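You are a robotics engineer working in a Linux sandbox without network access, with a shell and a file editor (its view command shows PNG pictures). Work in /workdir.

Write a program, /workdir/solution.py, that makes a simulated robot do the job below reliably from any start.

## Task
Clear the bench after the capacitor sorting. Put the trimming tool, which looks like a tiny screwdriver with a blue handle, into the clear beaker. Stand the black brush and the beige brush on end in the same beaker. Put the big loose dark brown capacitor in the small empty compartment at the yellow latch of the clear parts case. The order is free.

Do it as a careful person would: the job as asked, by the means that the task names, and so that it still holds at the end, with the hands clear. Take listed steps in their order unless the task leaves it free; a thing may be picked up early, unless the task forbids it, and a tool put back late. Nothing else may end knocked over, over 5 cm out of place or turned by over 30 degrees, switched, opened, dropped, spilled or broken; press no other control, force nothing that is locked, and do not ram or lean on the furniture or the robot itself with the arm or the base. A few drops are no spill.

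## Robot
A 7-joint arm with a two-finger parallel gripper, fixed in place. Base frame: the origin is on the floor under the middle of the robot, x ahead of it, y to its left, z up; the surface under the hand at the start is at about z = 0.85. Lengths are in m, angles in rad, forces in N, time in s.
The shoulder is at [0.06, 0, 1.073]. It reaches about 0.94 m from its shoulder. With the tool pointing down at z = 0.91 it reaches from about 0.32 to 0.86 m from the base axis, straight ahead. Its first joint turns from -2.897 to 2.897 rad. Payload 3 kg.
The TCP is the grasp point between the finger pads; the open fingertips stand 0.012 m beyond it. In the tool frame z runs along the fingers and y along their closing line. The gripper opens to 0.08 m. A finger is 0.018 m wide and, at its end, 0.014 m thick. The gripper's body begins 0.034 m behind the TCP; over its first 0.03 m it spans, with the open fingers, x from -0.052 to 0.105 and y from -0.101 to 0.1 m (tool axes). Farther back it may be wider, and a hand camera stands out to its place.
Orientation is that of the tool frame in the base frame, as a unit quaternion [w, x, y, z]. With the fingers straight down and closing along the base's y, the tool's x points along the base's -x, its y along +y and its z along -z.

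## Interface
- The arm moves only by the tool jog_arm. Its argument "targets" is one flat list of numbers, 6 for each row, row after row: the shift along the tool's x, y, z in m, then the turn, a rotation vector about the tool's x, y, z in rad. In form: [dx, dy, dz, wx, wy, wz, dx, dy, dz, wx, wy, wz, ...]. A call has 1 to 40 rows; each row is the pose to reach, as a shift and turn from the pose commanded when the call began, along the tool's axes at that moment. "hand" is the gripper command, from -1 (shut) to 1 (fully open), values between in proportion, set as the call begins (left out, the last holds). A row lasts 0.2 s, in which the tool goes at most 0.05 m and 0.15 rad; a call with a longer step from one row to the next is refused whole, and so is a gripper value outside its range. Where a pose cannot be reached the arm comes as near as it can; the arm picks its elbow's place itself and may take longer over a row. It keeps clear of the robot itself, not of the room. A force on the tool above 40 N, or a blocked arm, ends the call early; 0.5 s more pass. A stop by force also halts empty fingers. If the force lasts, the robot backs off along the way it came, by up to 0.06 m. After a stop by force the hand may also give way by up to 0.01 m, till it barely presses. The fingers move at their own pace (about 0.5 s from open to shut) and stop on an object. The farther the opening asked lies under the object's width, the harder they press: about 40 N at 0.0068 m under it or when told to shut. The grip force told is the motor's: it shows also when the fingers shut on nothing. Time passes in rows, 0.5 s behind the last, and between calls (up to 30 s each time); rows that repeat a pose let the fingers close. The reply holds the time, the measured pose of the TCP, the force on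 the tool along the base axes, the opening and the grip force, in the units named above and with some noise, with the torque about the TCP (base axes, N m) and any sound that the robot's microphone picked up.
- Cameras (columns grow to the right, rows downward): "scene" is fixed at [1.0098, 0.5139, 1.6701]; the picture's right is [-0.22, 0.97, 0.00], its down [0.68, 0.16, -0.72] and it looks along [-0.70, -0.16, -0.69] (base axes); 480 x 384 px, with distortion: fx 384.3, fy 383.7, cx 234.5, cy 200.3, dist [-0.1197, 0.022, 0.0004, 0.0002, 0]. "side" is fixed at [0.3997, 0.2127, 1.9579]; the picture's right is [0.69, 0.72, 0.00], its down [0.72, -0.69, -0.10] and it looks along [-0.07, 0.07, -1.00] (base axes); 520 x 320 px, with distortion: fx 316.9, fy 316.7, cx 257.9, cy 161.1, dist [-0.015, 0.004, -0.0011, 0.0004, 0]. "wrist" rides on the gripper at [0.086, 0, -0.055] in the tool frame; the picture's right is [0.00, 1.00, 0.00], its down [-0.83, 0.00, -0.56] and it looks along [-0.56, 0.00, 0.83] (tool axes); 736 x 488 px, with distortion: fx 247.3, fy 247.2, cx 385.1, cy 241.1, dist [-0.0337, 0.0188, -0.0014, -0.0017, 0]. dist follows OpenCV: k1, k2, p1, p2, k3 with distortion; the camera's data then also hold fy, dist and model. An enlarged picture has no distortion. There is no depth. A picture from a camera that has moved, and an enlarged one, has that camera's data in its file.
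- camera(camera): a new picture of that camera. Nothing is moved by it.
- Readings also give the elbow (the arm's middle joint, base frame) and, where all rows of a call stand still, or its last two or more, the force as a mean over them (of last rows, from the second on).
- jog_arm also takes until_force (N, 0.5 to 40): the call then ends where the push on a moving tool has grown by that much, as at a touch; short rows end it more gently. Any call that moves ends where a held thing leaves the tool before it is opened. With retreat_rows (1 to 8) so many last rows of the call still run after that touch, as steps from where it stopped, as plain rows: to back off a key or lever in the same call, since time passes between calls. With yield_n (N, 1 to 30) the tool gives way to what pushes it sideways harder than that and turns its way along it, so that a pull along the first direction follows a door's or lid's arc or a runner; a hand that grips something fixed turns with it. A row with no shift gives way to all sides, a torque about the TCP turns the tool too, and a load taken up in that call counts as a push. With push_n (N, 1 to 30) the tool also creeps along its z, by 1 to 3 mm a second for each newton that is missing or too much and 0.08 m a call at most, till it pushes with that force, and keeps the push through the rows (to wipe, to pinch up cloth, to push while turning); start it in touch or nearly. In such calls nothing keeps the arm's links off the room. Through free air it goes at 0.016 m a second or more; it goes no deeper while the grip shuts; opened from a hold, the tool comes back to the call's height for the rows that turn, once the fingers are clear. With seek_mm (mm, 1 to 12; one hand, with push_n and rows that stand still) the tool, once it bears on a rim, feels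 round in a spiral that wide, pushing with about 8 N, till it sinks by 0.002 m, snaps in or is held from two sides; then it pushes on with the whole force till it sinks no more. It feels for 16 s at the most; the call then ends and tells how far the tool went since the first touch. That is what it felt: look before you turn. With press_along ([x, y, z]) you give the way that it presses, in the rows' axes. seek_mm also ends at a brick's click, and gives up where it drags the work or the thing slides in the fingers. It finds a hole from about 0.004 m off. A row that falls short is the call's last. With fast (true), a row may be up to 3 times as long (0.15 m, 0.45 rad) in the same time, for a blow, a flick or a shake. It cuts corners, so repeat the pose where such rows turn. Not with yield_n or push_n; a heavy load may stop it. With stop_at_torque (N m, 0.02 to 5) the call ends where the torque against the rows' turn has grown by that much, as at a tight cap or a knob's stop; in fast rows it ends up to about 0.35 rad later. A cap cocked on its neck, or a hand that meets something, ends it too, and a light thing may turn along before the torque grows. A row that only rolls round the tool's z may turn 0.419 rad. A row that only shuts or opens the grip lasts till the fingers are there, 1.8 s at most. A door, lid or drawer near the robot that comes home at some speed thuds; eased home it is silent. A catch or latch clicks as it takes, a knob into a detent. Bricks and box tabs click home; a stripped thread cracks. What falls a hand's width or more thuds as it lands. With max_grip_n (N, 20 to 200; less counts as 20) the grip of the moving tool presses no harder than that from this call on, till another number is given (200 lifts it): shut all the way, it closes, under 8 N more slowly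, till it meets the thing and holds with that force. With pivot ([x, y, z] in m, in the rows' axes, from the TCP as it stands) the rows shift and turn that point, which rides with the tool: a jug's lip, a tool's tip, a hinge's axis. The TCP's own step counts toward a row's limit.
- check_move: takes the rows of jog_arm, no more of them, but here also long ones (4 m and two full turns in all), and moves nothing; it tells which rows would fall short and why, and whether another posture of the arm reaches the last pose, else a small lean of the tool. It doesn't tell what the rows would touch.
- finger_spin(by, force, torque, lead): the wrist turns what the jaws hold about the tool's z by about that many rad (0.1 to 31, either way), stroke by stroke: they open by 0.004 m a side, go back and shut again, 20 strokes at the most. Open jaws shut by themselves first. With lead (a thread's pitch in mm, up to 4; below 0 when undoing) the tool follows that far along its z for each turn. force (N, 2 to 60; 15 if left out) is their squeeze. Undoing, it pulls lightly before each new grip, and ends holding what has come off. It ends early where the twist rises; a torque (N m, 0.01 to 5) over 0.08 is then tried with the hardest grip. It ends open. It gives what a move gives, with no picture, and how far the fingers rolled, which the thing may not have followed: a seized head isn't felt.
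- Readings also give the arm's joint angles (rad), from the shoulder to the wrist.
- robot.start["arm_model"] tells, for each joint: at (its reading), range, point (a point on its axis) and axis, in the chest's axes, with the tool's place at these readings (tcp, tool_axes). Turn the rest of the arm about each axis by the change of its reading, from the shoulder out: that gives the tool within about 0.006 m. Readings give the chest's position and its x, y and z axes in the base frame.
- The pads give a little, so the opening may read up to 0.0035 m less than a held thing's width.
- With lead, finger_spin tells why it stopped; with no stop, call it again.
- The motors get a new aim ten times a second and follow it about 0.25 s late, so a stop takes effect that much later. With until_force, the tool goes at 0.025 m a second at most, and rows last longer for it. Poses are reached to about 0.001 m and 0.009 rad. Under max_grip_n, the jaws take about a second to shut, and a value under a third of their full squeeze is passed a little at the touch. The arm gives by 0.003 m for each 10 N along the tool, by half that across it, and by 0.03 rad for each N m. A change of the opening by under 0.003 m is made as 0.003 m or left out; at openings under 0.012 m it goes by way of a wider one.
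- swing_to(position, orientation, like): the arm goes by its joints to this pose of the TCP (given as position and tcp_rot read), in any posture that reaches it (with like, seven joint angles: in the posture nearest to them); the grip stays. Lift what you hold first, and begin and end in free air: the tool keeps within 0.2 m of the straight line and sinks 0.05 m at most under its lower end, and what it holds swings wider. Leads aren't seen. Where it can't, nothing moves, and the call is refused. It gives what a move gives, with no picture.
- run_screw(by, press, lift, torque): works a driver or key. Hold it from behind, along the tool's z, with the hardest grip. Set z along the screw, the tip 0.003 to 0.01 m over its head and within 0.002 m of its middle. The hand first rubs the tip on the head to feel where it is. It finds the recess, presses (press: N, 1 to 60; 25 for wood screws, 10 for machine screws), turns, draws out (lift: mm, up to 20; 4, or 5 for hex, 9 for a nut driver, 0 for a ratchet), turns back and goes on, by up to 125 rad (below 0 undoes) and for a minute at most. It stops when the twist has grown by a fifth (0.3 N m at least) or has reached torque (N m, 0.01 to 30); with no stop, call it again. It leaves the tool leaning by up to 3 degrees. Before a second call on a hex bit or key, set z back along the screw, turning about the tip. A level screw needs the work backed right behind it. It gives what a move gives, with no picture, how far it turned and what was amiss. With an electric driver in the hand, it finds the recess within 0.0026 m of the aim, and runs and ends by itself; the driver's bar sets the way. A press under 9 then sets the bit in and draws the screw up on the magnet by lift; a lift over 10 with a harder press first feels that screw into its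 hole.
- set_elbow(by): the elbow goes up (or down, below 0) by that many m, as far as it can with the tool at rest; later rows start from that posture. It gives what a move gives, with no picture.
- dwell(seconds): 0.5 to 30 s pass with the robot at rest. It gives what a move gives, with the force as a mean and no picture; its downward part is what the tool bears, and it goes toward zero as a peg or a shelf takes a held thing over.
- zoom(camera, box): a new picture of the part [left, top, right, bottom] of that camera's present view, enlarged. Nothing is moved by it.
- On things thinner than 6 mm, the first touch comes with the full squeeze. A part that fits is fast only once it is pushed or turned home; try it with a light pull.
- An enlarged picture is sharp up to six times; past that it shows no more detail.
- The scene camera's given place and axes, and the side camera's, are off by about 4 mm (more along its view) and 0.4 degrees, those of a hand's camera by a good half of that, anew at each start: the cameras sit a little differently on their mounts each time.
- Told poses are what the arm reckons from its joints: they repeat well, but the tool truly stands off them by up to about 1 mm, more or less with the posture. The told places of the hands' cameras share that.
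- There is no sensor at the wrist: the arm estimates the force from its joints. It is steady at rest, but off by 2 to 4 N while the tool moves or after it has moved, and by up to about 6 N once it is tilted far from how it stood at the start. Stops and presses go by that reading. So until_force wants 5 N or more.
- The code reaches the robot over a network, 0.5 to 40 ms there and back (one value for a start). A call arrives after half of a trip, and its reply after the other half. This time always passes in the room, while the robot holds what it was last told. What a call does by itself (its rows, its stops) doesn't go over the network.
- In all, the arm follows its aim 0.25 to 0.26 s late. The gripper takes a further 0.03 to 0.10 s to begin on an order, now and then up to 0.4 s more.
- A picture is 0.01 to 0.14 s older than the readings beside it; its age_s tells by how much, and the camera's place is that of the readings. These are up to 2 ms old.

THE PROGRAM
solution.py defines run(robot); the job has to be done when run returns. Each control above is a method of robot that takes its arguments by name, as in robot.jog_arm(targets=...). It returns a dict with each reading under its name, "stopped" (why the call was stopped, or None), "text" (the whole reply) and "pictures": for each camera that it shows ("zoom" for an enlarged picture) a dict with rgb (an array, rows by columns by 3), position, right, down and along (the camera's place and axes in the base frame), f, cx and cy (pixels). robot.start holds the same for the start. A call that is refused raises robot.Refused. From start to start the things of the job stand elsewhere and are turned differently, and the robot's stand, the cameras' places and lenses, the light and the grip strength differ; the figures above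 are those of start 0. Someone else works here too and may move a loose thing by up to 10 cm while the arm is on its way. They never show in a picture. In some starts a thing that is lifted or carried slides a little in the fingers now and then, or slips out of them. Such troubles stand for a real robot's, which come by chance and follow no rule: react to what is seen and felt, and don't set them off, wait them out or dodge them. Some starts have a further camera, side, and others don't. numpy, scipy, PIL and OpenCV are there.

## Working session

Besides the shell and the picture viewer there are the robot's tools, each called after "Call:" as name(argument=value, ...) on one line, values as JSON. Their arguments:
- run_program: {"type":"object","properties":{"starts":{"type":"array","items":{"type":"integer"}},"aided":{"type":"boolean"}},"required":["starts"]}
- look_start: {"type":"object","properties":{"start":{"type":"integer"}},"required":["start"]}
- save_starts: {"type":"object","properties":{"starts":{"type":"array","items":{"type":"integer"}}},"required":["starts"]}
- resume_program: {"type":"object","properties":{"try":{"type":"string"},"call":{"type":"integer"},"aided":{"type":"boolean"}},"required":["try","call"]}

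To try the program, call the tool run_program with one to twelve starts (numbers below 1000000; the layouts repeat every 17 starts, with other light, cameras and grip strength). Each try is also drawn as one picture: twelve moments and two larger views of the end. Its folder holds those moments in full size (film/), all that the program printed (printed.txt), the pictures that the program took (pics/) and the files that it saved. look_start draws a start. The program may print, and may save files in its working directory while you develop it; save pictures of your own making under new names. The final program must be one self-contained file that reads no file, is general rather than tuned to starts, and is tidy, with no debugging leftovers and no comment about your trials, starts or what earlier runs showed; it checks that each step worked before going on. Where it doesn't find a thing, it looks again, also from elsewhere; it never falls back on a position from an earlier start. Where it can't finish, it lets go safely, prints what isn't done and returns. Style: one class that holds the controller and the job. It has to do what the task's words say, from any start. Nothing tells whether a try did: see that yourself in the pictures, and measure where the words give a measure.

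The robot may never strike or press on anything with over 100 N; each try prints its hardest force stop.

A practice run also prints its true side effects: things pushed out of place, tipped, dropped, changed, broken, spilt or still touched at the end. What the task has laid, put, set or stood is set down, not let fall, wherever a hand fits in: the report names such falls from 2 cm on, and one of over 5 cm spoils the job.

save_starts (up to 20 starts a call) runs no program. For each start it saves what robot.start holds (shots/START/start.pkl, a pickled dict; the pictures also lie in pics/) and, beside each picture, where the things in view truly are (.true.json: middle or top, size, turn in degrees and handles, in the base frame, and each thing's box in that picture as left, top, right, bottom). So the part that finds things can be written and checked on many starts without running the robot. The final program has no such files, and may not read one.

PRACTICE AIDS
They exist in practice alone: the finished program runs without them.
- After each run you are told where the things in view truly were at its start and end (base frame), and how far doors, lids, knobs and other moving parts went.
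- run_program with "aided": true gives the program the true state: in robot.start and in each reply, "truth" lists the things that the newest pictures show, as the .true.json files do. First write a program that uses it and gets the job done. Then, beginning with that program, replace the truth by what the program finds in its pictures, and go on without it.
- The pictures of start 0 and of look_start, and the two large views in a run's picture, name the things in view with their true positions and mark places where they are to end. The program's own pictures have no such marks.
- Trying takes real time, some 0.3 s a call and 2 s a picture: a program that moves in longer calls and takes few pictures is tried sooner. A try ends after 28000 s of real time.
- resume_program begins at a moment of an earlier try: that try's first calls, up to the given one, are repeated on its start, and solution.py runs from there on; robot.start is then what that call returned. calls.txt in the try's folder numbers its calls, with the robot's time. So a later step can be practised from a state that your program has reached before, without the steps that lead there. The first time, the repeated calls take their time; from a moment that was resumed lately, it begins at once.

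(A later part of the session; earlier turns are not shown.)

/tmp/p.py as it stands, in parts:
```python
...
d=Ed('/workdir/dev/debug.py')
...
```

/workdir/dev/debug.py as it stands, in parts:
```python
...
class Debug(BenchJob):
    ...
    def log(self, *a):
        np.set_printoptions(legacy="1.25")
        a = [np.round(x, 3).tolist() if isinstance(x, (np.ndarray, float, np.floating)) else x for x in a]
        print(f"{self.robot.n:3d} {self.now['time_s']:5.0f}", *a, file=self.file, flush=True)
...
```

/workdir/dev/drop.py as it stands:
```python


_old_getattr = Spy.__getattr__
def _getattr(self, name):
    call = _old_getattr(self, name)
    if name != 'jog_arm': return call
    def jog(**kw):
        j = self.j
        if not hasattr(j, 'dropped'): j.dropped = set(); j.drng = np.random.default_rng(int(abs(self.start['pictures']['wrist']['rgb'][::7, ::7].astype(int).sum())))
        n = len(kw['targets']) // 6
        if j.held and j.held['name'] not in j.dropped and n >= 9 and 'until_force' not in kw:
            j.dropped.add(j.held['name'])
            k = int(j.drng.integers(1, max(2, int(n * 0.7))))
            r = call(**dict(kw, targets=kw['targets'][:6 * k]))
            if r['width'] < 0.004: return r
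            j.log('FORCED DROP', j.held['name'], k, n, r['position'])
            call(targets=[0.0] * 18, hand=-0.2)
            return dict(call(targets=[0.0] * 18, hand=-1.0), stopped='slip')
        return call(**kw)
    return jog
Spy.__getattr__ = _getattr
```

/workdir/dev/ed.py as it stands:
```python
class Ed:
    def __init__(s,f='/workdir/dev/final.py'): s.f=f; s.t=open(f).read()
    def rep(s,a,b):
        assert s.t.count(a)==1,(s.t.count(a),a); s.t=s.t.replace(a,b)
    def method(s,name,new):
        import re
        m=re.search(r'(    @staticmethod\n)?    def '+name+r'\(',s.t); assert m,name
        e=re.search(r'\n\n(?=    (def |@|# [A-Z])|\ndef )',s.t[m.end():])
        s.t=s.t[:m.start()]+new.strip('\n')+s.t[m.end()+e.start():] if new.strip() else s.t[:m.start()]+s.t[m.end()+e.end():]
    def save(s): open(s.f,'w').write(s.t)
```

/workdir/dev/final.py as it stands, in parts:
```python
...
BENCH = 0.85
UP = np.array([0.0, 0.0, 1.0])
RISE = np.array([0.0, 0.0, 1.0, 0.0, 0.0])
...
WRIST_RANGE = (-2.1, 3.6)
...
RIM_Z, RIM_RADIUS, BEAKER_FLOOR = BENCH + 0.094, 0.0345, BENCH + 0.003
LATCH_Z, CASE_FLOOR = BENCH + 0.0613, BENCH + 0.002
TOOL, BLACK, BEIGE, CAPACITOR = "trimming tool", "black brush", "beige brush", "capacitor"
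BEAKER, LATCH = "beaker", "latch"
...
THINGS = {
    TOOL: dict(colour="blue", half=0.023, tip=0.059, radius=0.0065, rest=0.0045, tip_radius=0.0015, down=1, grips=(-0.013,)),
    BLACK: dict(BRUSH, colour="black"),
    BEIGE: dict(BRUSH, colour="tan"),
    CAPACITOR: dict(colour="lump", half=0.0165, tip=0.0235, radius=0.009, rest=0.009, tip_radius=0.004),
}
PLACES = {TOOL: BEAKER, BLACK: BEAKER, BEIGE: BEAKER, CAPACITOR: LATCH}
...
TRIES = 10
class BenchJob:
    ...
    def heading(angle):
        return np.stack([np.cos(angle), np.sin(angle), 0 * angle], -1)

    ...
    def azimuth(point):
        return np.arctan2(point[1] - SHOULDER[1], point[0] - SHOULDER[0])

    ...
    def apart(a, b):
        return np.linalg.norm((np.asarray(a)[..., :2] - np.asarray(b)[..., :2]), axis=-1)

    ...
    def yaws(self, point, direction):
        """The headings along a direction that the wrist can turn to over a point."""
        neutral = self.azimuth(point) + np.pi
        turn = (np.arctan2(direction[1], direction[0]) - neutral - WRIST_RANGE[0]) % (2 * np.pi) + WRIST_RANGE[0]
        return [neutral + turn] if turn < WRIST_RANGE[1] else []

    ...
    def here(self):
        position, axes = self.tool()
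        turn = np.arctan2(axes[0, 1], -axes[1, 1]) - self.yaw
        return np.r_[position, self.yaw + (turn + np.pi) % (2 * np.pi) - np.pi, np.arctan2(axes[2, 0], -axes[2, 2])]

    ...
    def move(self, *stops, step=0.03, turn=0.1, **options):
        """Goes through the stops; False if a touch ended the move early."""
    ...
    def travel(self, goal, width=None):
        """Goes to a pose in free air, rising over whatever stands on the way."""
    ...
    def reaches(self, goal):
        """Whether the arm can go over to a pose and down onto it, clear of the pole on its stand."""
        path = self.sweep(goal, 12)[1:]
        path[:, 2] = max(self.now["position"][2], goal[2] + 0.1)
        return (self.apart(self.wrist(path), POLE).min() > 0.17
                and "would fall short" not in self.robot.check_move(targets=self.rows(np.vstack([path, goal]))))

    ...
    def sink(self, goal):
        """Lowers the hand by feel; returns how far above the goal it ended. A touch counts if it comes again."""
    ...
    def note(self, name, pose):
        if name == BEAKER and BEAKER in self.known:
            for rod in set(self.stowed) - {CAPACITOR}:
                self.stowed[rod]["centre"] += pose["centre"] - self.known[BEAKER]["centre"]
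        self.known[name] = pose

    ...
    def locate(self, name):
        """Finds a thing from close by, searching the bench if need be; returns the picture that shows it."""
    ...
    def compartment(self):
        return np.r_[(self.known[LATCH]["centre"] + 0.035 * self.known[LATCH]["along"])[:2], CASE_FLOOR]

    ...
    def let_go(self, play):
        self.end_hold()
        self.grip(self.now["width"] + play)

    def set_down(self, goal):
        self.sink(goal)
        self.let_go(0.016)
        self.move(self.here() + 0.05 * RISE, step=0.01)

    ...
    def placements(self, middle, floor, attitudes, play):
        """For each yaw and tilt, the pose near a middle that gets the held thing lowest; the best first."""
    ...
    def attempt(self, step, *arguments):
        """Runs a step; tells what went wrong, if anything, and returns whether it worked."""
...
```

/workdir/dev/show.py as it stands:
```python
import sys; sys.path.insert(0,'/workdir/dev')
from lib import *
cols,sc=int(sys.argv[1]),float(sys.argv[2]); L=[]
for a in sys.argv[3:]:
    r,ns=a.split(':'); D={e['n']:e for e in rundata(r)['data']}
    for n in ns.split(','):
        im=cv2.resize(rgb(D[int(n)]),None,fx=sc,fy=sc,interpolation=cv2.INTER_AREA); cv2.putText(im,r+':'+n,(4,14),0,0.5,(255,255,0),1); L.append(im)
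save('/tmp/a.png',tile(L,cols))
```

View /tmp/a.png

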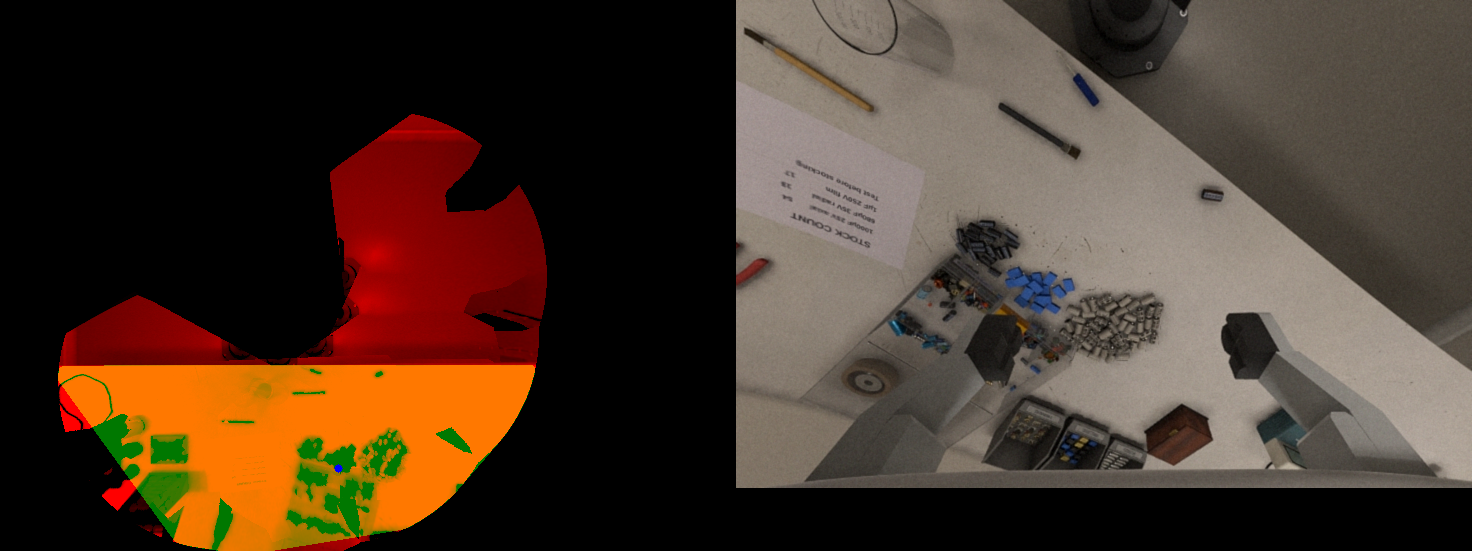

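```bash
cd /workdir; cat > /tmp/e.py <<'E'
import sys; sys.path.insert(0,'/workdir/dev')
from ed import Ed
e=Ed()
e.method('set_down','''
    def leave(self):
        self.let_go(0.016)
        self.move(self.here() + 0.05 * RISE, step=0.01)
''')
e.rep('''        self.travel(goal + 0.02 * RISE)
        self.set_down(goal)
''','''        self.travel(goal + 0.02 * RISE)
        if self.sink(goal) > 0.02:
            self.bareness[self.apart(self.bench_cells, goal) < 0.02] = 0
            self.move(self.here() + 0.03 * RISE, step=0.01)
            self.locate(BEAKER)
            raise RuntimeError("something is in the way on the bench")
        self.leave()
''')
e.method('recover','''
    def recover(self):
        """Leaves the hand empty and in free air."""
        for _ in range(3):
            if self.held:
                self.attempt(self.lay_down)
        if self.held:
            self.attempt(self.sink, self.here() + (BENCH - self.now["position"][2]) * RISE)
        self.attempt(self.leave if self.held else self.back_off)
''')
e.save()
E
python3 /tmp/e.py; cat dev/final.py dev/debug.py dev/drop.py > solution.py; sed -n '/def let_go/,/def placements/p' dev/final.py; python3 dev/show.py 3 0.7 014_start78:159,161,163 2>&1 | tail -1; grep -E "^1(5[5-9]|6[0-3]) " runs/014_start78/calls.txt
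```

```text
    def let_go(self, play):
        self.end_hold()
        self.grip(self.now["width"] + play)

    def leave(self):
        self.let_go(0.016)
        self.move(self.here() + 0.05 * RISE, step=0.01)

    def free_places(self):
        """Poses that lay the held thing on a free part of the bench, each with the grasp that takes it from there."""
        name, along = self.held["name"], self.held["along"]
        ground = self.relief(0.015)
        tilt = float(np.clip(np.arctan(along[2] / along[0]), -0.4, 0.7))
        room = cv2.distanceTransform(self.bench_top() & (self.bareness > 0.5), cv2.DIST_L2, 3)[::8, ::8]
        cells = self.bench_cells[::8, ::8]
        costs = self.apart(cells, self.here()) + np.abs(self.apart(cells, SHOULDER) - 0.5) - 0.012 * np.minimum(room, 20) + 9 * (room < 8)
        points = self.load_points(self.now["width"] + 0.02)
        for place, turn in itertools.product(cells.reshape(-1, 3)[np.argsort(costs.ravel())[:60]], (1.3, -1.0, 0.6, 1.9)):
            pose = dict(centre=place, along=self.heading(self.azimuth(place) + np.pi + turn) * THINGS[name].get("down", 1))
            grasp = next(self.grasps(name, pose, ground, True), None)
            for yaw in self.yaws(place, pose["along"] * np.sign(along[0])):
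                axes = self.frame(yaw, tilt)
                goal = np.r_[(place - axes @ self.held["centre"])[:2], BENCH - (points @ axes[2]).min() + 0.0005, yaw, tilt]
                if grasp and grasp["cost"] < 0.7 and self.lowest(ground, goal, points @ axes.T)[0] < goal[2]:
                    yield goal, grasp["goal"]

    def lay_down(self):
        """Lays the held thing where it is easy to take again, or else where it came from."""
        places = (goal for goal, grasp in itertools.islice(self.free_places(), 16) if self.reaches(goal) and self.reaches(grasp))
        goal = next(places, self.held["origin"])
        self.travel(goal + 0.02 * RISE)
        if self.sink(goal) > 0.02:
            self.bareness[self.apart(self.bench_cells, goal) < 0.02] = 0
            self.move(self.here() + 0.03 * RISE, step=0.01)
            self.locate(BEAKER)
            raise RuntimeError("something is in the way on the bench")
        self.leave()

    def placements(self, middle, floor, attitudes, play):
155 237.8 s jog_arm
156 239.5 s jog_arm
157 241.0 s jog_arm
158 243.8 s jog_arm
159 243.8 s camera
160 245.6 s jog_arm
161 245.6 s camera
162 248.8 s jog_arm
163 248.8 s camera
```

View /tmp/a.png

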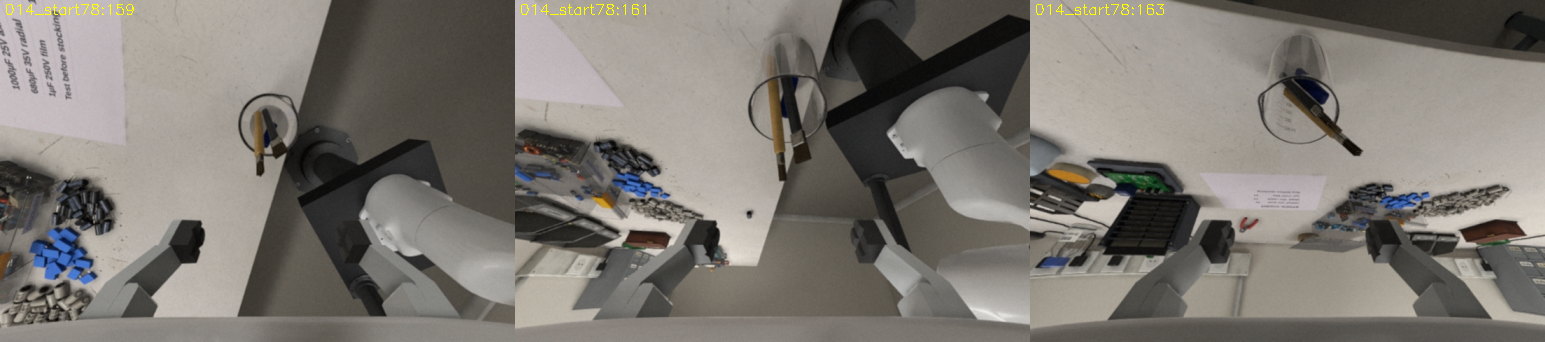

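```bash
cd /workdir; awk '$1>=145 && $1<=157' runs/014_start78/log.txt | cut -c1-200; python3 - <<'E'
import glob,re,numpy as np,collections
G=collections.defaultdict(list)
for f in sorted(glob.glob('/workdir/runs/01[134]*/log.txt')):
    name=None
    for l in open(f):
        m=re.search(r'GRASP (.*?) \(',l)
        if m: name=m[1]
        m=re.search(r' place \[\(([-\d.]+), ([-\d.]+), ([-\d.]+), (\d+)',l)
        if m: G[name].append(float(m[3]))
for k,v in G.items(): print(k,len(v),np.percentile(v,[0,50,80,90,100]))
E
```

```text
145   223  grip 0.009 30.3 [0.5, 1.9, 1.3]
146   224  place [(2.16, -0.98, 35.8, 93), (6.06, -0.98, 38.9, 96), (5.16, -0.98, 41.5, 99), (5.76, -0.98, 41.9, 99)] [4.0, -18.0, 40.0]
147   224    short: row 12 (row 12: the arm would meet the robot's body; short by 0.039 m and 0.0 rad; another posture of the arm reaches the last pose)
151   229    inhand err mm [1.5, -0.1, 0.4] true tilt 58 yaw 168.0 est 58 168 w 0.009 z 1.097
151   229  gauge 0.8 [[-0.2, -2.5], [-1.8, 1.1]]
151   229  confirm beaker 0.43 err [-0.3, 0.8]
154   237  sink [0.402, 0.191, 0.987, 6.063, -0.983] short 0.1 q [0.5, 0.2, -0.2, 2.1, 0.4, 1.8, -2.8] F [3.3, -1.1, -0.5]
155   238  grip 0.016 0.2 [3.2, -1.3, -0.5]
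trimming tool 39 [10.   16.7  20.38 20.84 24.7 ]
black brush 44 [2.   2.   2.24 3.26 5.  ]
beige brush 48 [ 2.    2.55  9.56 10.84 35.8 ]
capacitor 37 [30.  31.6 32.  32.2 32.6]
```

```bash
cd /workdir; cat > /tmp/e.py <<'E'
import sys; sys.path.insert(0,'/workdir/dev')
from ed import Ed
e=Ed()
e.rep('''# down: which way the end lies that goes in first; grips: where the fingers take hold to put it away.
''','''# down: which way the end lies that goes in first; grips: where the fingers take hold to put it away;
# gap: how far above the floor of its place the hand may have to let go of it.
''')
e.rep('down=-1, grips=(0.0445, 0.038))','down=-1, grips=(0.0445, 0.038), gap=0.019)')
e.rep('''    TOOL: dict(colour="blue", half=0.023, tip=0.059, radius=0.0065, rest=0.0045, tip_radius=0.0015, down=1, grips=(-0.013,)),
''','''    TOOL: dict(colour="blue", half=0.023, tip=0.059, radius=0.0065, rest=0.0045, tip_radius=0.0015, down=1, grips=(-0.013,), gap=0.028),
''')
e.rep('rest=0.009, tip_radius=0.004),','rest=0.009, tip_radius=0.004, gap=0.036),')
e.rep('''        self.misses = dict.fromkeys(THINGS, 0)
''','''        self.tries = dict.fromkeys(THINGS, 0)
        self.misses = dict.fromkeys(THINGS, 0)
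''')
e.method('choose_placement','''
    def choose_placement(self, play):
        name = self.held["name"]
        if name == CAPACITOR:
            middle, floor = self.compartment(), CASE_FLOOR
            along_wall = np.cross(UP, self.known[LATCH]["along"])
            attitudes = [(yaw, tilt) for way in (1, -1) for yaw in self.yaws(middle, way * along_wall) for tilt in (-0.3, -0.15, 0.15, 0.3)]
        else:
            middle, floor = self.known[BEAKER]["centre"], BEAKER_FLOOR
            down = THINGS[name]["down"] * self.held["along"]
            upright = np.arctan2(down[2], down[0]) - np.pi / 2
            attitudes = [(self.azimuth(middle) + np.pi + turn, upright + lean) for turn in np.arange(*WRIST_RANGE, 0.3) for lean in (0.17, 0.3)]
        widest_gap = THINGS[name]["gap"] if self.tries[name] < 3 else 0.042
        for placement in self.placements(middle, floor, attitudes, play)[:14]:
            if placement["gap"] < widest_gap and self.reaches(placement["goal"]):
                return placement["goal"]
        raise RuntimeError("the hand finds no way in")
''')
e.method('run','''
    def run(self):
        """Takes the things in turn; one that keeps failing or is not found waits till the others are done."""
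        self.attempt(self.get_bearings)
        while waiting := [name for name in THINGS if name not in self.stowed and self.tries[name] < TRIES]:
            name = min(waiting, key=lambda name: 2 * self.tries[name] // TRIES)
            self.tries[name] += 1
            if not self.attempt(self.put_away, name):
                self.recover()
            if name not in self.known:
                self.tries[name] += TRIES // 2
            self.attempt(self.inspect, name)
        missing = [name for name in THINGS if name not in self.stowed]
        print("Not put away: " + ", ".join(missing) if missing else "The bench is cleared.")
''')
e.save()
E
python3 /tmp/e.py; tail -25 dev/final.py
cat > dev/block.py <<'E'


_fp = Debug.free_places
def _free_places(self):
    for goal, grasp in _fp(self):
        if not hasattr(self, 'blocked'):
            self.blocked = True
            g = goal.copy(); g[:2] = self.known[BEAKER]['centre'][:2]; self.log('BLOCKED GOAL', g)
            yield g, grasp
        yield goal, grasp
Debug.free_places = _free_places
E
cat dev/final.py dev/debug.py dev/block.py > solution.py
```

```text
            self.attempt(self.sink, self.here() + (BENCH - self.now["position"][2]) * RISE)
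        self.attempt(self.leave if self.held else self.back_off)

    def get_bearings(self):
        self.known = {name: poses[0] for name, poses in self.survey(list(SURE), 0.42, 0.42).items() if poses}
        for mark in (LATCH, BEAKER):
            self.attempt(self.locate, mark)

    def run(self):
        """Takes the things in turn; one that keeps failing or is not found waits till the others are done."""
        self.attempt(self.get_bearings)
        while waiting := [name for name in THINGS if name not in self.stowed and self.tries[name] < TRIES]:
            name = min(waiting, key=lambda name: 2 * self.tries[name] // TRIES)
            self.tries[name] += 1
            if not self.attempt(self.put_away, name):
                self.recover()
            if name not in self.known:
                self.tries[name] += TRIES // 2
            self.attempt(self.inspect, name)
        missing = [name for name in THINGS if name not in self.stowed]
        print("Not put away: " + ", ".join(missing) if missing else "The bench is cleared.")


def run(robot):
    BenchJob(robot).run()
```

Call:
run_program(starts=[65,78], aided=true)

```text
start 65: the program ran to its end; ended at 230 s after 148 calls; force stops 0; side effects: none; picture: runs/015_start65/film.png
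truly, at the start (base frame, m): trimming tool middle [0.142, 0.528, 0.854], turned 1.0 degrees; lab beaker middle [0.345, 0.248, 0.897], turned 127.0 degrees; board brush middle [0.258, 0.458, 0.855], turned 171.0 degrees; flux brush middle [0.514, 0.198, 0.855], turned -12.0 degrees; 4700 microfarad radial capacitor middle [0.045, 0.556, 0.859], turned 101.0 degrees; empty latch compartment top [0.445, 0.713, 0.852], turned -60.0 degrees
truly, at the end (base frame, m): trimming tool middle [0.337, 0.247, 0.886], turned 129.0 degrees; lab beaker middle [0.345, 0.249, 0.897], turned 127.0 degrees; board brush middle [0.341, 0.26, 0.916], turned 128.0 degrees; flux brush middle [0.35, 0.27, 0.919], turned 137.0 degrees; 4700 microfarad radial capacitor middle [0.442, 0.718, 0.861], turned 121.0 degrees; empty latch compartment top [0.445, 0.713, 0.852], turned -60.0 degrees; case latch middle [0.404, 0.689, 0.907], slid to 0.0 (shut 0.012, open 0.0); film capacitor middle [0.353, 0.682, 0.861], turned 168.0 degrees; film capacitor middle [0.384, 0.662, 0.861], turned -135.0 degrees; film capacitor middle [0.363, 0.654, 0.861], turned -64.0 degrees; film capacitor middle [0.367, 0.691, 0.854], turned -47.0 degrees; film capacitor middle [0.387, 0.67, 0.854], turned -149.0 degrees; film capacitor middle [0.348, 0.67, 0.854], turned 77.0 degrees; film capacitor middle [0.384, 0.633, 0.861], turned -165.0 degrees; film capacitor middle [0.377, 0.705, 0.854], turned 131.0 degrees; film capacitor middle [0.401, 0.684, 0.855], turned 121.0 degrees
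truly, parts that move: alcohol pump dish slides from 0 (shut) to 7 (open) mm: -0 at the start, -0 to -0 on the way, -0 at the end; case latch slides from 12 (shut) to 0 (open) mm: 0 at the start, 0 to 0 on the way, 0 at the end
Putting away the trimming tool.
Putting away the black brush.
Putting away the beige brush.
Trouble: something is in the way on the bench.
Putting away the beige brush.
Putting away the capacitor.
The bench is cleared.

start 78: the program ran to its end; ended at 230 s after 148 calls; force stops 0; side effects: none; picture: runs/015_start78/film.png
truly, at the start (base frame, m): trimming tool middle [0.1, 0.673, 0.854], turned -158.0 degrees; lab beaker middle [0.383, 0.184, 0.897], turned 114.0 degrees; board brush middle [0.255, 0.398, 0.855], turned 90.0 degrees; flux brush middle [0.614, 0.195, 0.855], turned 174.0 degrees; 4700 microfarad radial capacitor middle [0.071, 0.559, 0.859], turned -43.0 degrees; empty latch compartment top [0.445, 0.713, 0.852], turned -60.0 degrees; 1000 microfarad axial capacitor middle [0.157, 0.726, 0.857], turned 18.0 degrees; 1000 microfarad axial capacitor middle [0.201, 0.719, 0.857], turned 31.0 degrees; 1000 microfarad axial capacitor middle [0.185, 0.731, 0.858], turned 31.0 degrees; 1000 microfarad axial capacitor middle [0.242, 0.71, 0.857], turned 19.0 degrees; film capacitor middle [0.304, 0.666, 0.854], turned -91.0 degrees; 1000 microfarad axial capacitor middle [0.233, 0.723, 0.86], turned -158.0 degrees; 1000 microfarad axial capacitor middle [0.136, 0.751, 0.862], turned 67.0 degrees; 1000 microfarad axial capacitor middle [0.153, 0.751, 0.857], turned -115.0 degrees; 680 microfarad radial capacitor middle [0.382, 0.538, 0.856], turned -50.0 degrees; 1000 microfarad axial capacitor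 middle [0.266, 0.712, 0.86], turned 91.0 degrees
truly, at the end (base frame, m): trimming tool middle [0.387, 0.191, 0.884], turned -32.0 degrees; lab beaker middle [0.384, 0.185, 0.897], turned 115.0 degrees; board brush middle [0.381, 0.193, 0.914], turned 106.0 degrees; flux brush middle [0.396, 0.196, 0.917], turned 100.0 degrees; 4700 microfarad radial capacitor middle [0.443, 0.718, 0.861], turned -58.0 degrees; empty latch compartment top [0.445, 0.713, 0.852], turned -60.0 degrees; case latch middle [0.405, 0.689, 0.907], slid to 0.0 (shut 0.012, open 0.0); film capacitor middle [0.354, 0.681, 0.861], turned 168.0 degrees; film capacitor middle [0.384, 0.662, 0.861], turned -135.0 degrees; film capacitor middle [0.363, 0.654, 0.861], turned -64.0 degrees; film capacitor middle [0.367, 0.691, 0.854], turned -48.0 degrees; film capacitor middle [0.388, 0.67, 0.854], turned -149.0 degrees; film capacitor middle [0.348, 0.67, 0.854], turned 77.0 degrees; film capacitor middle [0.377, 0.705, 0.854], turned 131.0 degrees; film capacitor middle [0.384, 0.633, 0.861], turned -165.0 degrees; film capacitor middle [0.402, 0.684, 0.855], turned 121.0 degrees
truly, parts that move: alcohol pump dish slides from 0 (shut) to 7 (open) mm: -0 at the start, -0 to -0 on the way, -0 at the end; case latch slides from 12 (shut) to 0 (open) mm: 0 at the start, 0 to 0 on the way, 0 at the end; fan switch slides from 0 (shut) to 14 (open) mm: 0 at the start, 0 to 0 on the way, 0 at the end
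Putting away the trimming tool.
Trouble: something is in the way on the bench.
Putting away the trimming tool.
Putting away the black brush.
Putting away the beige brush.
Putting away the capacitor.
The bench is cleared.
```

```bash
cd /workdir; cat > dev/stale.py <<'E'


_stow = Debug.stow
def _stale(self):
    mark = PLACES[self.held['name']]
    if not hasattr(self, 'srng'): self.srng = np.random.default_rng(int(self.now['position'][0] * 1e5) % 1000)
    a = self.srng.uniform(0, 6.28)
    self.note(mark, dict(self.known[mark], centre=self.known[mark]['centre'] + self.srng.uniform(0.06, 0.1) * self.heading(a)))
    self.log('STALE', mark, self.known[mark]['centre'])
    _stow(self)
Debug.stow = _stale
E
cat dev/final.py dev/debug.py dev/stale.py > solution.py
```

```text
(no output)
```

Call:
run_program(starts=[79,80,81,82], aided=true)

```text
start 79: the program ran to its end; ended at 220 s after 144 calls; force stops 0; side effects: none; picture: runs/016_start79/film.png
truly, at the start (base frame, m): trimming tool middle [0.044, 0.505, 0.854], turned 172.0 degrees; lab beaker middle [0.346, 0.305, 0.897], turned -96.0 degrees; board brush middle [0.256, 0.447, 0.855], turned -89.0 degrees; flux brush middle [0.448, 0.17, 0.855], turned 41.0 degrees; 4700 microfarad radial capacitor middle [0.11, 0.619, 0.859], turned -102.0 degrees; empty latch compartment top [0.409, 0.677, 0.852], turned -60.0 degrees
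truly, at the end (base frame, m): trimming tool middle [0.348, 0.303, 0.884], turned -7.0 degrees; lab beaker middle [0.346, 0.305, 0.897], turned -96.0 degrees; board brush middle [0.34, 0.306, 0.915], turned 123.0 degrees; flux brush middle [0.348, 0.324, 0.918], turned 137.0 degrees; 4700 microfarad radial capacitor middle [0.408, 0.68, 0.861], turned -59.0 degrees; empty latch compartment top [0.409, 0.677, 0.852], turned -60.0 degrees; case latch middle [0.369, 0.654, 0.907], slid to 0.0 (shut 0.012, open 0.0); 22 microfarad axial capacitor middle [0.35, 0.727, 0.874], turned -42.0 degrees; 47 microfarad 25 volt radial capacitor middle [0.364, 0.704, 0.864], turned -47.0 degrees; 470 microfarad 25 volt radial capacitor middle [0.353, 0.723, 0.866], turned -131.0 degrees; bead capacitor middle [0.377, 0.71, 0.864], turned -12.0 degrees; film capacitor middle [0.318, 0.646, 0.861], turned 168.0 degrees; 22 microfarad radial capacitor middle [0.384, 0.727, 0.869], turned 12.0 degrees; film capacitor middle [0.342, 0.67, 0.854], turned 131.0 degrees; film capacitor middle [0.349, 0.627, 0.861], turned -135.0 degrees; 22 microfarad radial capacitor middle [0.362, 0.73, 0.866], turned -57.0 degrees
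truly, parts that move: alcohol pump dish slides from 0 (shut) to 7 (open) mm: -0 at the start, -0 to -0 on the way, -0 at the end; fan switch slides from 0 (shut) to 14 (open) mm: 0 at the start, 0 to 0 on the way, 0 at the end; case latch slides from 12 (shut) to 0 (open) mm: 0 at the start, 0 to 0 on the way, 0 at the end
Putting away the trimming tool.
Putting away the black brush.
Putting away the beige brush.
Putting away the capacitor.
The bench is cleared.

start 80: the program ran to its end; ended at 242 s after 162 calls; force stops 0; side effects: none; picture: runs/016_start80/film.png
truly, at the start (base frame, m): trimming tool middle [0.317, 0.45, 0.854], turned -171.0 degrees; lab beaker middle [0.428, 0.294, 0.897], turned 155.0 degrees; board brush middle [0.097, 0.484, 0.855], turned -160.0 degrees; flux brush middle [0.491, 0.124, 0.855], turned 178.0 degrees; 4700 microfarad radial capacitor middle [0.174, 0.57, 0.859], turned -50.0 degrees; empty latch compartment top [0.48, 0.677, 0.852], turned -60.0 degrees; 680 microfarad radial capacitor middle [0.43, 0.485, 0.856], turned 166.0 degrees; 680 microfarad radial capacitor middle [0.418, 0.502, 0.856], turned -50.0 degrees; 680 microfarad radial capacitor middle [0.43, 0.505, 0.858], turned 143.0 degrees; 680 microfarad radial capacitor middle [0.459, 0.492, 0.859], turned 139.0 degrees; 680 microfarad radial capacitor middle [0.443, 0.513, 0.856], turned 142.0 degrees; 680 microfarad radial capacitor middle [0.423, 0.52, 0.856], turned -37.0 degrees; 680 microfarad radial capacitor middle [0.466, 0.502, 0.86], turned 141.0 degrees; 680 microfarad radial capacitor middle [0.461, 0.515, 0.86], turned 173.0 degrees; 680 microfarad radial capacitor middle [0.429, 0.53, 0.856], turned -89.0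 degrees; 680 microfarad radial capacitor middle [0.495, 0.48, 0.856], turned -105.0 degrees
truly, at the end (base frame, m): trimming tool middle [0.424, 0.298, 0.887], turned -109.0 degrees; lab beaker middle [0.428, 0.294, 0.897], turned 155.0 degrees; board brush middle [0.426, 0.301, 0.914], turned 85.0 degrees; flux brush middle [0.434, 0.288, 0.92], turned 144.0 degrees; 4700 microfarad radial capacitor middle [0.477, 0.683, 0.861], turned -59.0 degrees; empty latch compartment top [0.48, 0.677, 0.852], turned -60.0 degrees; case latch middle [0.44, 0.654, 0.907], slid to 0.0 (shut 0.012, open 0.0); film capacitor middle [0.389, 0.646, 0.861], turned 168.0 degrees; 22 microfarad axial capacitor middle [0.421, 0.727, 0.874], turned -42.0 degrees; film capacitor middle [0.419, 0.627, 0.861], turned -135.0 degrees; 47 microfarad 25 volt radial capacitor middle [0.435, 0.704, 0.864], turned -47.0 degrees; film capacitor middle [0.413, 0.67, 0.854], turned 131.0 degrees; film capacitor middle [0.402, 0.655, 0.854], turned -48.0 degrees; film capacitor middle [0.399, 0.619, 0.861], turned -64.0 degrees; 470 microfarad 25 volt radial capacitor middle [0.423, 0.723, 0.866], turned -131.0 degrees; bead capacitor middle [0.448, 0.71, 0.864], turned -12.0 degrees
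truly, parts that move: case latch slides from 12 (shut) to 0 (open) mm: 0 at the start, 0 to 0 on the way, 0 at the end; alcohol pump dish slides from 0 (shut) to 7 (open) mm: -0 at the start, -0 to -0 on the way, -0 at the end
Putting away the trimming tool.
Putting away the black brush.
Trouble: the fingers did not close on it.
Putting away the black brush.
Putting away the beige brush.
Putting away the capacitor.
The bench is cleared.

start 81: the program ran to its end; ended at 226 s after 139 calls; force stops 0; side effects: none; picture: runs/016_start81/film.png
truly, at the start (base frame, m): trimming tool middle [0.053, 0.538, 0.854], turned -161.0 degrees; lab beaker middle [0.244, 0.302, 0.897], turned 103.0 degrees; board brush middle [0.149, 0.548, 0.855], turned -138.0 degrees; flux brush middle [0.572, 0.176, 0.855], turned 175.0 degrees; 4700 microfarad radial capacitor middle [0.105, 0.627, 0.859], turned 57.0 degrees; empty latch compartment top [0.409, 0.678, 0.852], turned -60.0 degrees; 680 microfarad radial capacitor middle [0.359, 0.485, 0.856], turned 166.0 degrees; 680 microfarad radial capacitor middle [0.388, 0.492, 0.859], turned 139.0 degrees; 680 microfarad radial capacitor middle [0.395, 0.502, 0.86], turned 141.0 degrees; 680 microfarad radial capacitor middle [0.359, 0.505, 0.858], turned 143.0 degrees; 680 microfarad radial capacitor middle [0.424, 0.48, 0.856], turned -105.0 degrees; 680 microfarad radial capacitor middle [0.372, 0.513, 0.856], turned 142.0 degrees; 680 microfarad radial capacitor middle [0.347, 0.503, 0.856], turned -50.0 degrees; 680 microfarad radial capacitor middle [0.39, 0.516, 0.86], turned 173.0 degrees; 680 microfarad radial capacitor middle [0.416, 0.495, 0.856], turned -97.0 degrees; 680 microfarad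 radial capacitor middle [0.352, 0.52, 0.856], turned -37.0 degrees
truly, at the end (base frame, m): trimming tool middle [0.227, 0.309, 0.894], turned -21.0 degrees; lab beaker middle [0.244, 0.302, 0.897], turned 103.0 degrees; board brush middle [0.231, 0.298, 0.918], turned 180.0 degrees; flux brush middle [0.237, 0.308, 0.917], turned 178.0 degrees; 4700 microfarad radial capacitor middle [0.405, 0.685, 0.861], turned 122.0 degrees; empty latch compartment top [0.409, 0.678, 0.852], turned -60.0 degrees; case latch middle [0.369, 0.654, 0.907], slid to 0.0 (shut 0.012, open 0.0); 22 microfarad axial capacitor middle [0.35, 0.727, 0.874], turned -42.0 degrees; 47 microfarad 25 volt radial capacitor middle [0.364, 0.704, 0.864], turned -47.0 degrees; 470 microfarad 25 volt radial capacitor middle [0.352, 0.723, 0.866], turned -131.0 degrees; bead capacitor middle [0.377, 0.71, 0.864], turned -12.0 degrees; film capacitor middle [0.318, 0.646, 0.861], turned 168.0 degrees; 22 microfarad radial capacitor middle [0.384, 0.727, 0.869], turned 12.0 degrees; film capacitor middle [0.342, 0.67, 0.854], turned 131.0 degrees; film capacitor middle [0.348, 0.627, 0.861], turned -135.0 degrees; 22 microfarad radial capacitor middle [0.362, 0.73, 0.866], turned -57.0 degrees
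truly, parts that move: alcohol pump dish slides from 0 (shut) to 7 (open) mm: -0 at the start, -0 to -0 on the way, -0 at the end; fan switch slides from 0 (shut) to 14 (open) mm: 0 at the start, 0 to 0 on the way, 0 at the end; case latch slides from 12 (shut) to 0 (open) mm: 0 at the start, 0 to 0 on the way, 0 at the end
Putting away the trimming tool.
Putting away the black brush.
Putting away the beige brush.
Putting away the capacitor.
The bench is cleared.

start 82: the program ran to its end; ended at 292 s after 205 calls; force stops 0; side effects: none; picture: runs/016_start82/film.png
truly, at the start (base frame, m): trimming tool middle [0.142, 0.528, 0.854], turned 1.0 degrees; lab beaker middle [0.345, 0.248, 0.897], turned 127.0 degrees; board brush middle [0.258, 0.458, 0.855], turned 171.0 degrees; flux brush middle [0.514, 0.198, 0.855], turned -12.0 degrees; 4700 microfarad radial capacitor middle [0.045, 0.556, 0.859], turned 101.0 degrees; empty latch compartment top [0.445, 0.713, 0.852], turned -60.0 degrees; 1000 microfarad axial capacitor middle [0.157, 0.726, 0.857], turned 18.0 degrees; 1000 microfarad axial capacitor middle [0.136, 0.751, 0.862], turned 68.0 degrees; 1000 microfarad axial capacitor middle [0.185, 0.731, 0.858], turned 31.0 degrees; 1000 microfarad axial capacitor middle [0.153, 0.751, 0.857], turned -115.0 degrees; 1000 microfarad axial capacitor middle [0.201, 0.719, 0.857], turned 31.0 degrees; 1000 microfarad axial capacitor middle [0.176, 0.759, 0.857], turned 89.0 degrees; 1000 microfarad axial capacitor middle [0.241, 0.71, 0.857], turned 19.0 degrees; 1000 microfarad axial capacitor middle [0.211, 0.742, 0.857], turned 20.0 degrees; 1000 microfarad axial capacitor middle [0.146, 0.787, 0.858], turned 78.0 degrees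; 1000 microfarad axial capacitor middle [0.233, 0.723, 0.86], turned -158.0 degrees
truly, at the end (base frame, m): trimming tool middle [0.329, 0.264, 0.895], turned -40.0 degrees; lab beaker middle [0.345, 0.248, 0.897], turned 127.0 degrees; board brush middle [0.341, 0.264, 0.918], turned 115.0 degrees; flux brush middle [0.341, 0.251, 0.918], turned 92.0 degrees; 4700 microfarad radial capacitor middle [0.441, 0.719, 0.861], turned -58.0 degrees; empty latch compartment top [0.445, 0.713, 0.852], turned -60.0 degrees; case latch middle [0.404, 0.689, 0.907], slid to 0.0 (shut 0.012, open 0.0); film capacitor middle [0.353, 0.682, 0.861], turned 168.0 degrees; film capacitor middle [0.384, 0.662, 0.861], turned -135.0 degrees; film capacitor middle [0.363, 0.654, 0.861], turned -64.0 degrees; film capacitor middle [0.367, 0.691, 0.854], turned -47.0 degrees; film capacitor middle [0.387, 0.67, 0.854], turned -149.0 degrees; film capacitor middle [0.348, 0.67, 0.854], turned 77.0 degrees; film capacitor middle [0.384, 0.633, 0.861], turned -165.0 degrees; film capacitor middle [0.377, 0.705, 0.854], turned 131.0 degrees; film capacitor middle [0.401, 0.684, 0.855], turned 121.0 degrees
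truly, parts that move: alcohol pump dish slides from 0 (shut) to 7 (open) mm: -0 at the start, -0 to -0 on the way, -0 at the end; case latch slides from 12 (shut) to 0 (open) mm: 0 at the start, 0 to 0 on the way, 0 at the end; fan switch slides from 0 (shut) to 14 (open) mm: 0 at the start, 0 to 0 on the way, 0 at the end
Putting away the trimming tool.
Putting away the black brush.
Putting away the beige brush.
Trouble: the hand met something on its way down.
Putting away the beige brush.
Putting away the capacitor.
Trouble: the hand finds no way in.
Putting away the capacitor.
The bench is cleared.
```

```bash
cd /workdir; python3 -m black --version 2>&1 | head -1; python3 -m pyflakes dev/final.py 2>&1 | head -3; wc -l dev/final.py; awk 'length>120' dev/final.py | wc -l; awk 'length>130 {print NR": "$0}' dev/final.py; for m in $(grep -oP '^    def \K\w+' dev/final.py); do c=$(grep -cE "\.$m\b" dev/final.py); [ $c -eq 0 ] && echo unused $m; done; for m in $(grep -oP '^[A-Z_, ]+(?= =)' dev/final.py | tr ',' ' '); do c=$(grep -cw $m dev/final.py); [ $c -lt 2 ] && echo unused $m; done
```

```text
python3.13: No module named black
python3.13: No module named pyflakes
942 dev/final.py
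43
33:     TOOL: dict(colour="blue", half=0.023, tip=0.059, radius=0.0065, rest=0.0045, tip_radius=0.0015, down=1, grips=(-0.013,), gap=0.028),
155:                 outline = rectangle(pose["centre"], pose["along"], (-shape["half"] - 0.008, shape["tip"] + 0.008), shape["radius"] + 0.008)
174:         return cv2.dilate(ground, self.disc(2 * margin / MAP_CELL) if margin < 0.008 else np.ones((int(2 * margin / MAP_CELL) | 1,) * 2))
201:         at = ((np.atleast_2d(places)[:, None, 1::-1] + MAP_HALF) / MAP_CELL).astype(np.float32) + (points[:, 1::-1] / MAP_CELL).astype(np.float32)
202:         return (cv2.remap(ground, at, None, cv2.INTER_NEAREST, borderMode=cv2.BORDER_REPLICATE) - points[:, 2].astype(np.float32)).max(1)
255:         self.known[self.held["name"]] = dict(centre=position + axes @ self.held["centre"], along=axes @ self.held["along"], fit=0.0)
299:         return 10 * max(0.38 - reach, reach - 0.72, 0.22 - self.apart(self.wrist(pose), POLE), 0) + max(turn - 1.6, 0) + 0.05 * turn
350:         shade = grey / cv2.morphologyEx(cv2.GaussianBlur(grey, (0, 0), 1.5), cv2.MORPH_CLOSE, np.ones((int(0.05 * scale) | 1,) * 2, np.uint8))
363:             yellow=ramp(warm, 0.5, 1.1) * ramp(smooth[..., 1] / smooth[..., 0], 0.4, 0.55) * ramp(smooth[..., 0] / white[0], 0.4, 0.6),
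474:         points = centre + np.linspace(0.028, 0.056, 30)[:, None, None] * along + np.linspace(-0.006, 0.006, 25)[:, None] * np.cross(UP, along)
490:         response = cv2.filter2D(self.sample(view, "line", cells) * self.sample(view, "seen", cells), -1, on / on.sum() - beside / beside.sum())
533:             return np.mean([self.likeness(view, name, *poses(x), step, "warm" if name == BEIGE else None) for view in views], 0) - 30 * outside
535:         feet, tops = self.heading(self.rng.uniform(0, 2 * np.pi, (2, 16000)))[..., :2] * 0.03 * self.rng.uniform(0, 1, (2, 16000, 1)) ** 0.4
550:         ends = [(-half, 0.003, 0.004), (half, 0.003, 0.004), (shape["tip"], *np.minimum(shape["tip_radius"] * np.array([0.5, 1]), [0.003, 0.004]))]
558:             return centre + grip * (along - way) + x[:, :1] * way + x[:, [1]] * np.cross([0, 1, 0], way) + x[:, [3]] * [0, 1, 0], way
564:             along_sides, at_ends = (self.sample(view, layer, view["tcp"] + (middle[:, None] + points @ axes) @ view["axes"].T, cv2.INTER_CUBIC).mean(1)
596:         views = [self.look_from(self.behind(np.r_[(SHOULDER + radius * self.heading(a))[:2], BENCH + height], a + np.pi, 0.2)) for a in angles]
719:                 cost = self.strain(goal) + 2 * abs(tilt - tilts[0]) + 6 * abs(skew) + 50 * (0.02 - play) + 30 * abs(grip - grips[0])
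723:             if (grasp["cost"] < 2 or not final) and self.lowest(ground, goal, self.hand_points(grasp["width"]) @ self.frame(*goal[3:]).T)[0] < goal[2]:
796:         costs = self.apart(cells, self.here()) + np.abs(self.apart(cells, SHOULDER) - 0.5) - 0.012 * np.minimum(room, 20) + 9 * (room < 8)
842:             attitudes = [(yaw, tilt) for way in (1, -1) for yaw in self.yaws(middle, way * along_wall) for tilt in (-0.3, -0.15, 0.15, 0.3)]
847:             attitudes = [(self.azimuth(middle) + np.pi + turn, upright + lean) for turn in np.arange(*WRIST_RANGE, 0.3) for lean in (0.17, 0.3)]
unused __init__
```

```bash
cd /workdir; cp dev/final.py dev/v4.py; awk 'length>120 && length<=130 {print NR": "$0}' dev/final.py
```

```text
31: BRUSH = dict(half=0.0525, tip=0.0795, radius=0.005, rest=0.005, tip_radius=0.007, down=-1, grips=(0.0445, 0.038), gap=0.019)
141:         """Height of whatever stands at each millimetre of the bench, widened by a margin; the beaker may have strayed."""
170:                 ground = np.maximum(ground, cv2.circle(np.zeros_like(ground), middle, 39 + int(stray / MAP_CELL), top, -1))
336:         matrix = np.array([[picture["f"], 0, picture["cx"]], [0, picture.get("fy", picture["f"]), picture["cy"]], [0, 0, 1]])
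392:                 total += np.sign(offset) * np.log(self.sample(view, "grey", view["tcp"] + points @ view["axes"].T) + 1).mean(1)
428:             tuft = mean("brown", half + np.linspace(0.012, 0.026, 5), inner[1:3]) - mean("brown", beyond + 0.027, inner[1:3])
465:                          for x, fit in ((x, fit), self.climb(score, turned[score(turned).argmax()], [0.002, 0.002, 0.04]))]
483:             on, inside, outside = (self.sample(view, "line", centre + ring * (RIM_RADIUS + d)) for d in (0, -0.004, 0.005))
496:         span, depth, lip = np.linspace(-0.029, 0.029, 12), np.linspace(-0.012, -0.002, 4), np.array([0.0005, 0.0015, 0.003])
505:             return (ends + mean(-lip, span) - mean(lip, span) + mean(depth - 0.004, span) - mean([-0.04, 0.01], span)) / 3
517:                 x, fit = self.climb(score, [*(middle + 0.011 * inward), np.arctan2(inward[1], inward[0])], [0.003, 0.003, 0.1])
539:         x, fit = max((self.climb(score, start, [0.004, 0.004, 0.05, 0.05]) for start in starts), key=lambda result: result[1])
587:         eye = np.r_[(SHOULDER + np.clip(self.apart(place, SHOULDER), 0.25, 0.78) * self.heading(angle))[:2], BENCH + height]
666:             turns = sorted((0.4, 2.0) if self.yaw - neutral > 0 else (-1.2, 0.4), key=lambda turn: abs(neutral + turn - self.yaw))
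720:                 found.append(dict(goal=goal, grip=grip, width=2 * shape["radius"] + play + 0.025 * abs(skew), cost=cost))
757:         pinched, along = np.array([pose["centre"] + grasp["grip"] * pose["along"] - position, pose["along"]]) @ axes * [1, 0, 1]
798:         for place, turn in itertools.product(cells.reshape(-1, 3)[np.argsort(costs.ravel())[:60]], (1.3, -1.0, 0.6, 1.9)):
799:             pose = dict(centre=place, along=self.heading(self.azimuth(place) + np.pi + turn) * THINGS[name].get("down", 1))
803:                 goal = np.r_[(place - axes @ self.held["centre"])[:2], BENCH - (points @ axes[2]).min() + 0.0005, yaw, tilt]
809:         places = (goal for goal, grasp in itertools.islice(self.free_places(), 16) if self.reaches(goal) and self.reaches(grasp))
873:                     away = np.r_[-0.025 * self.frame(*goal[3:])[:, 2] + 0.015 * UP, 0, 0] if mark == BEAKER else 0.03 * RISE
```

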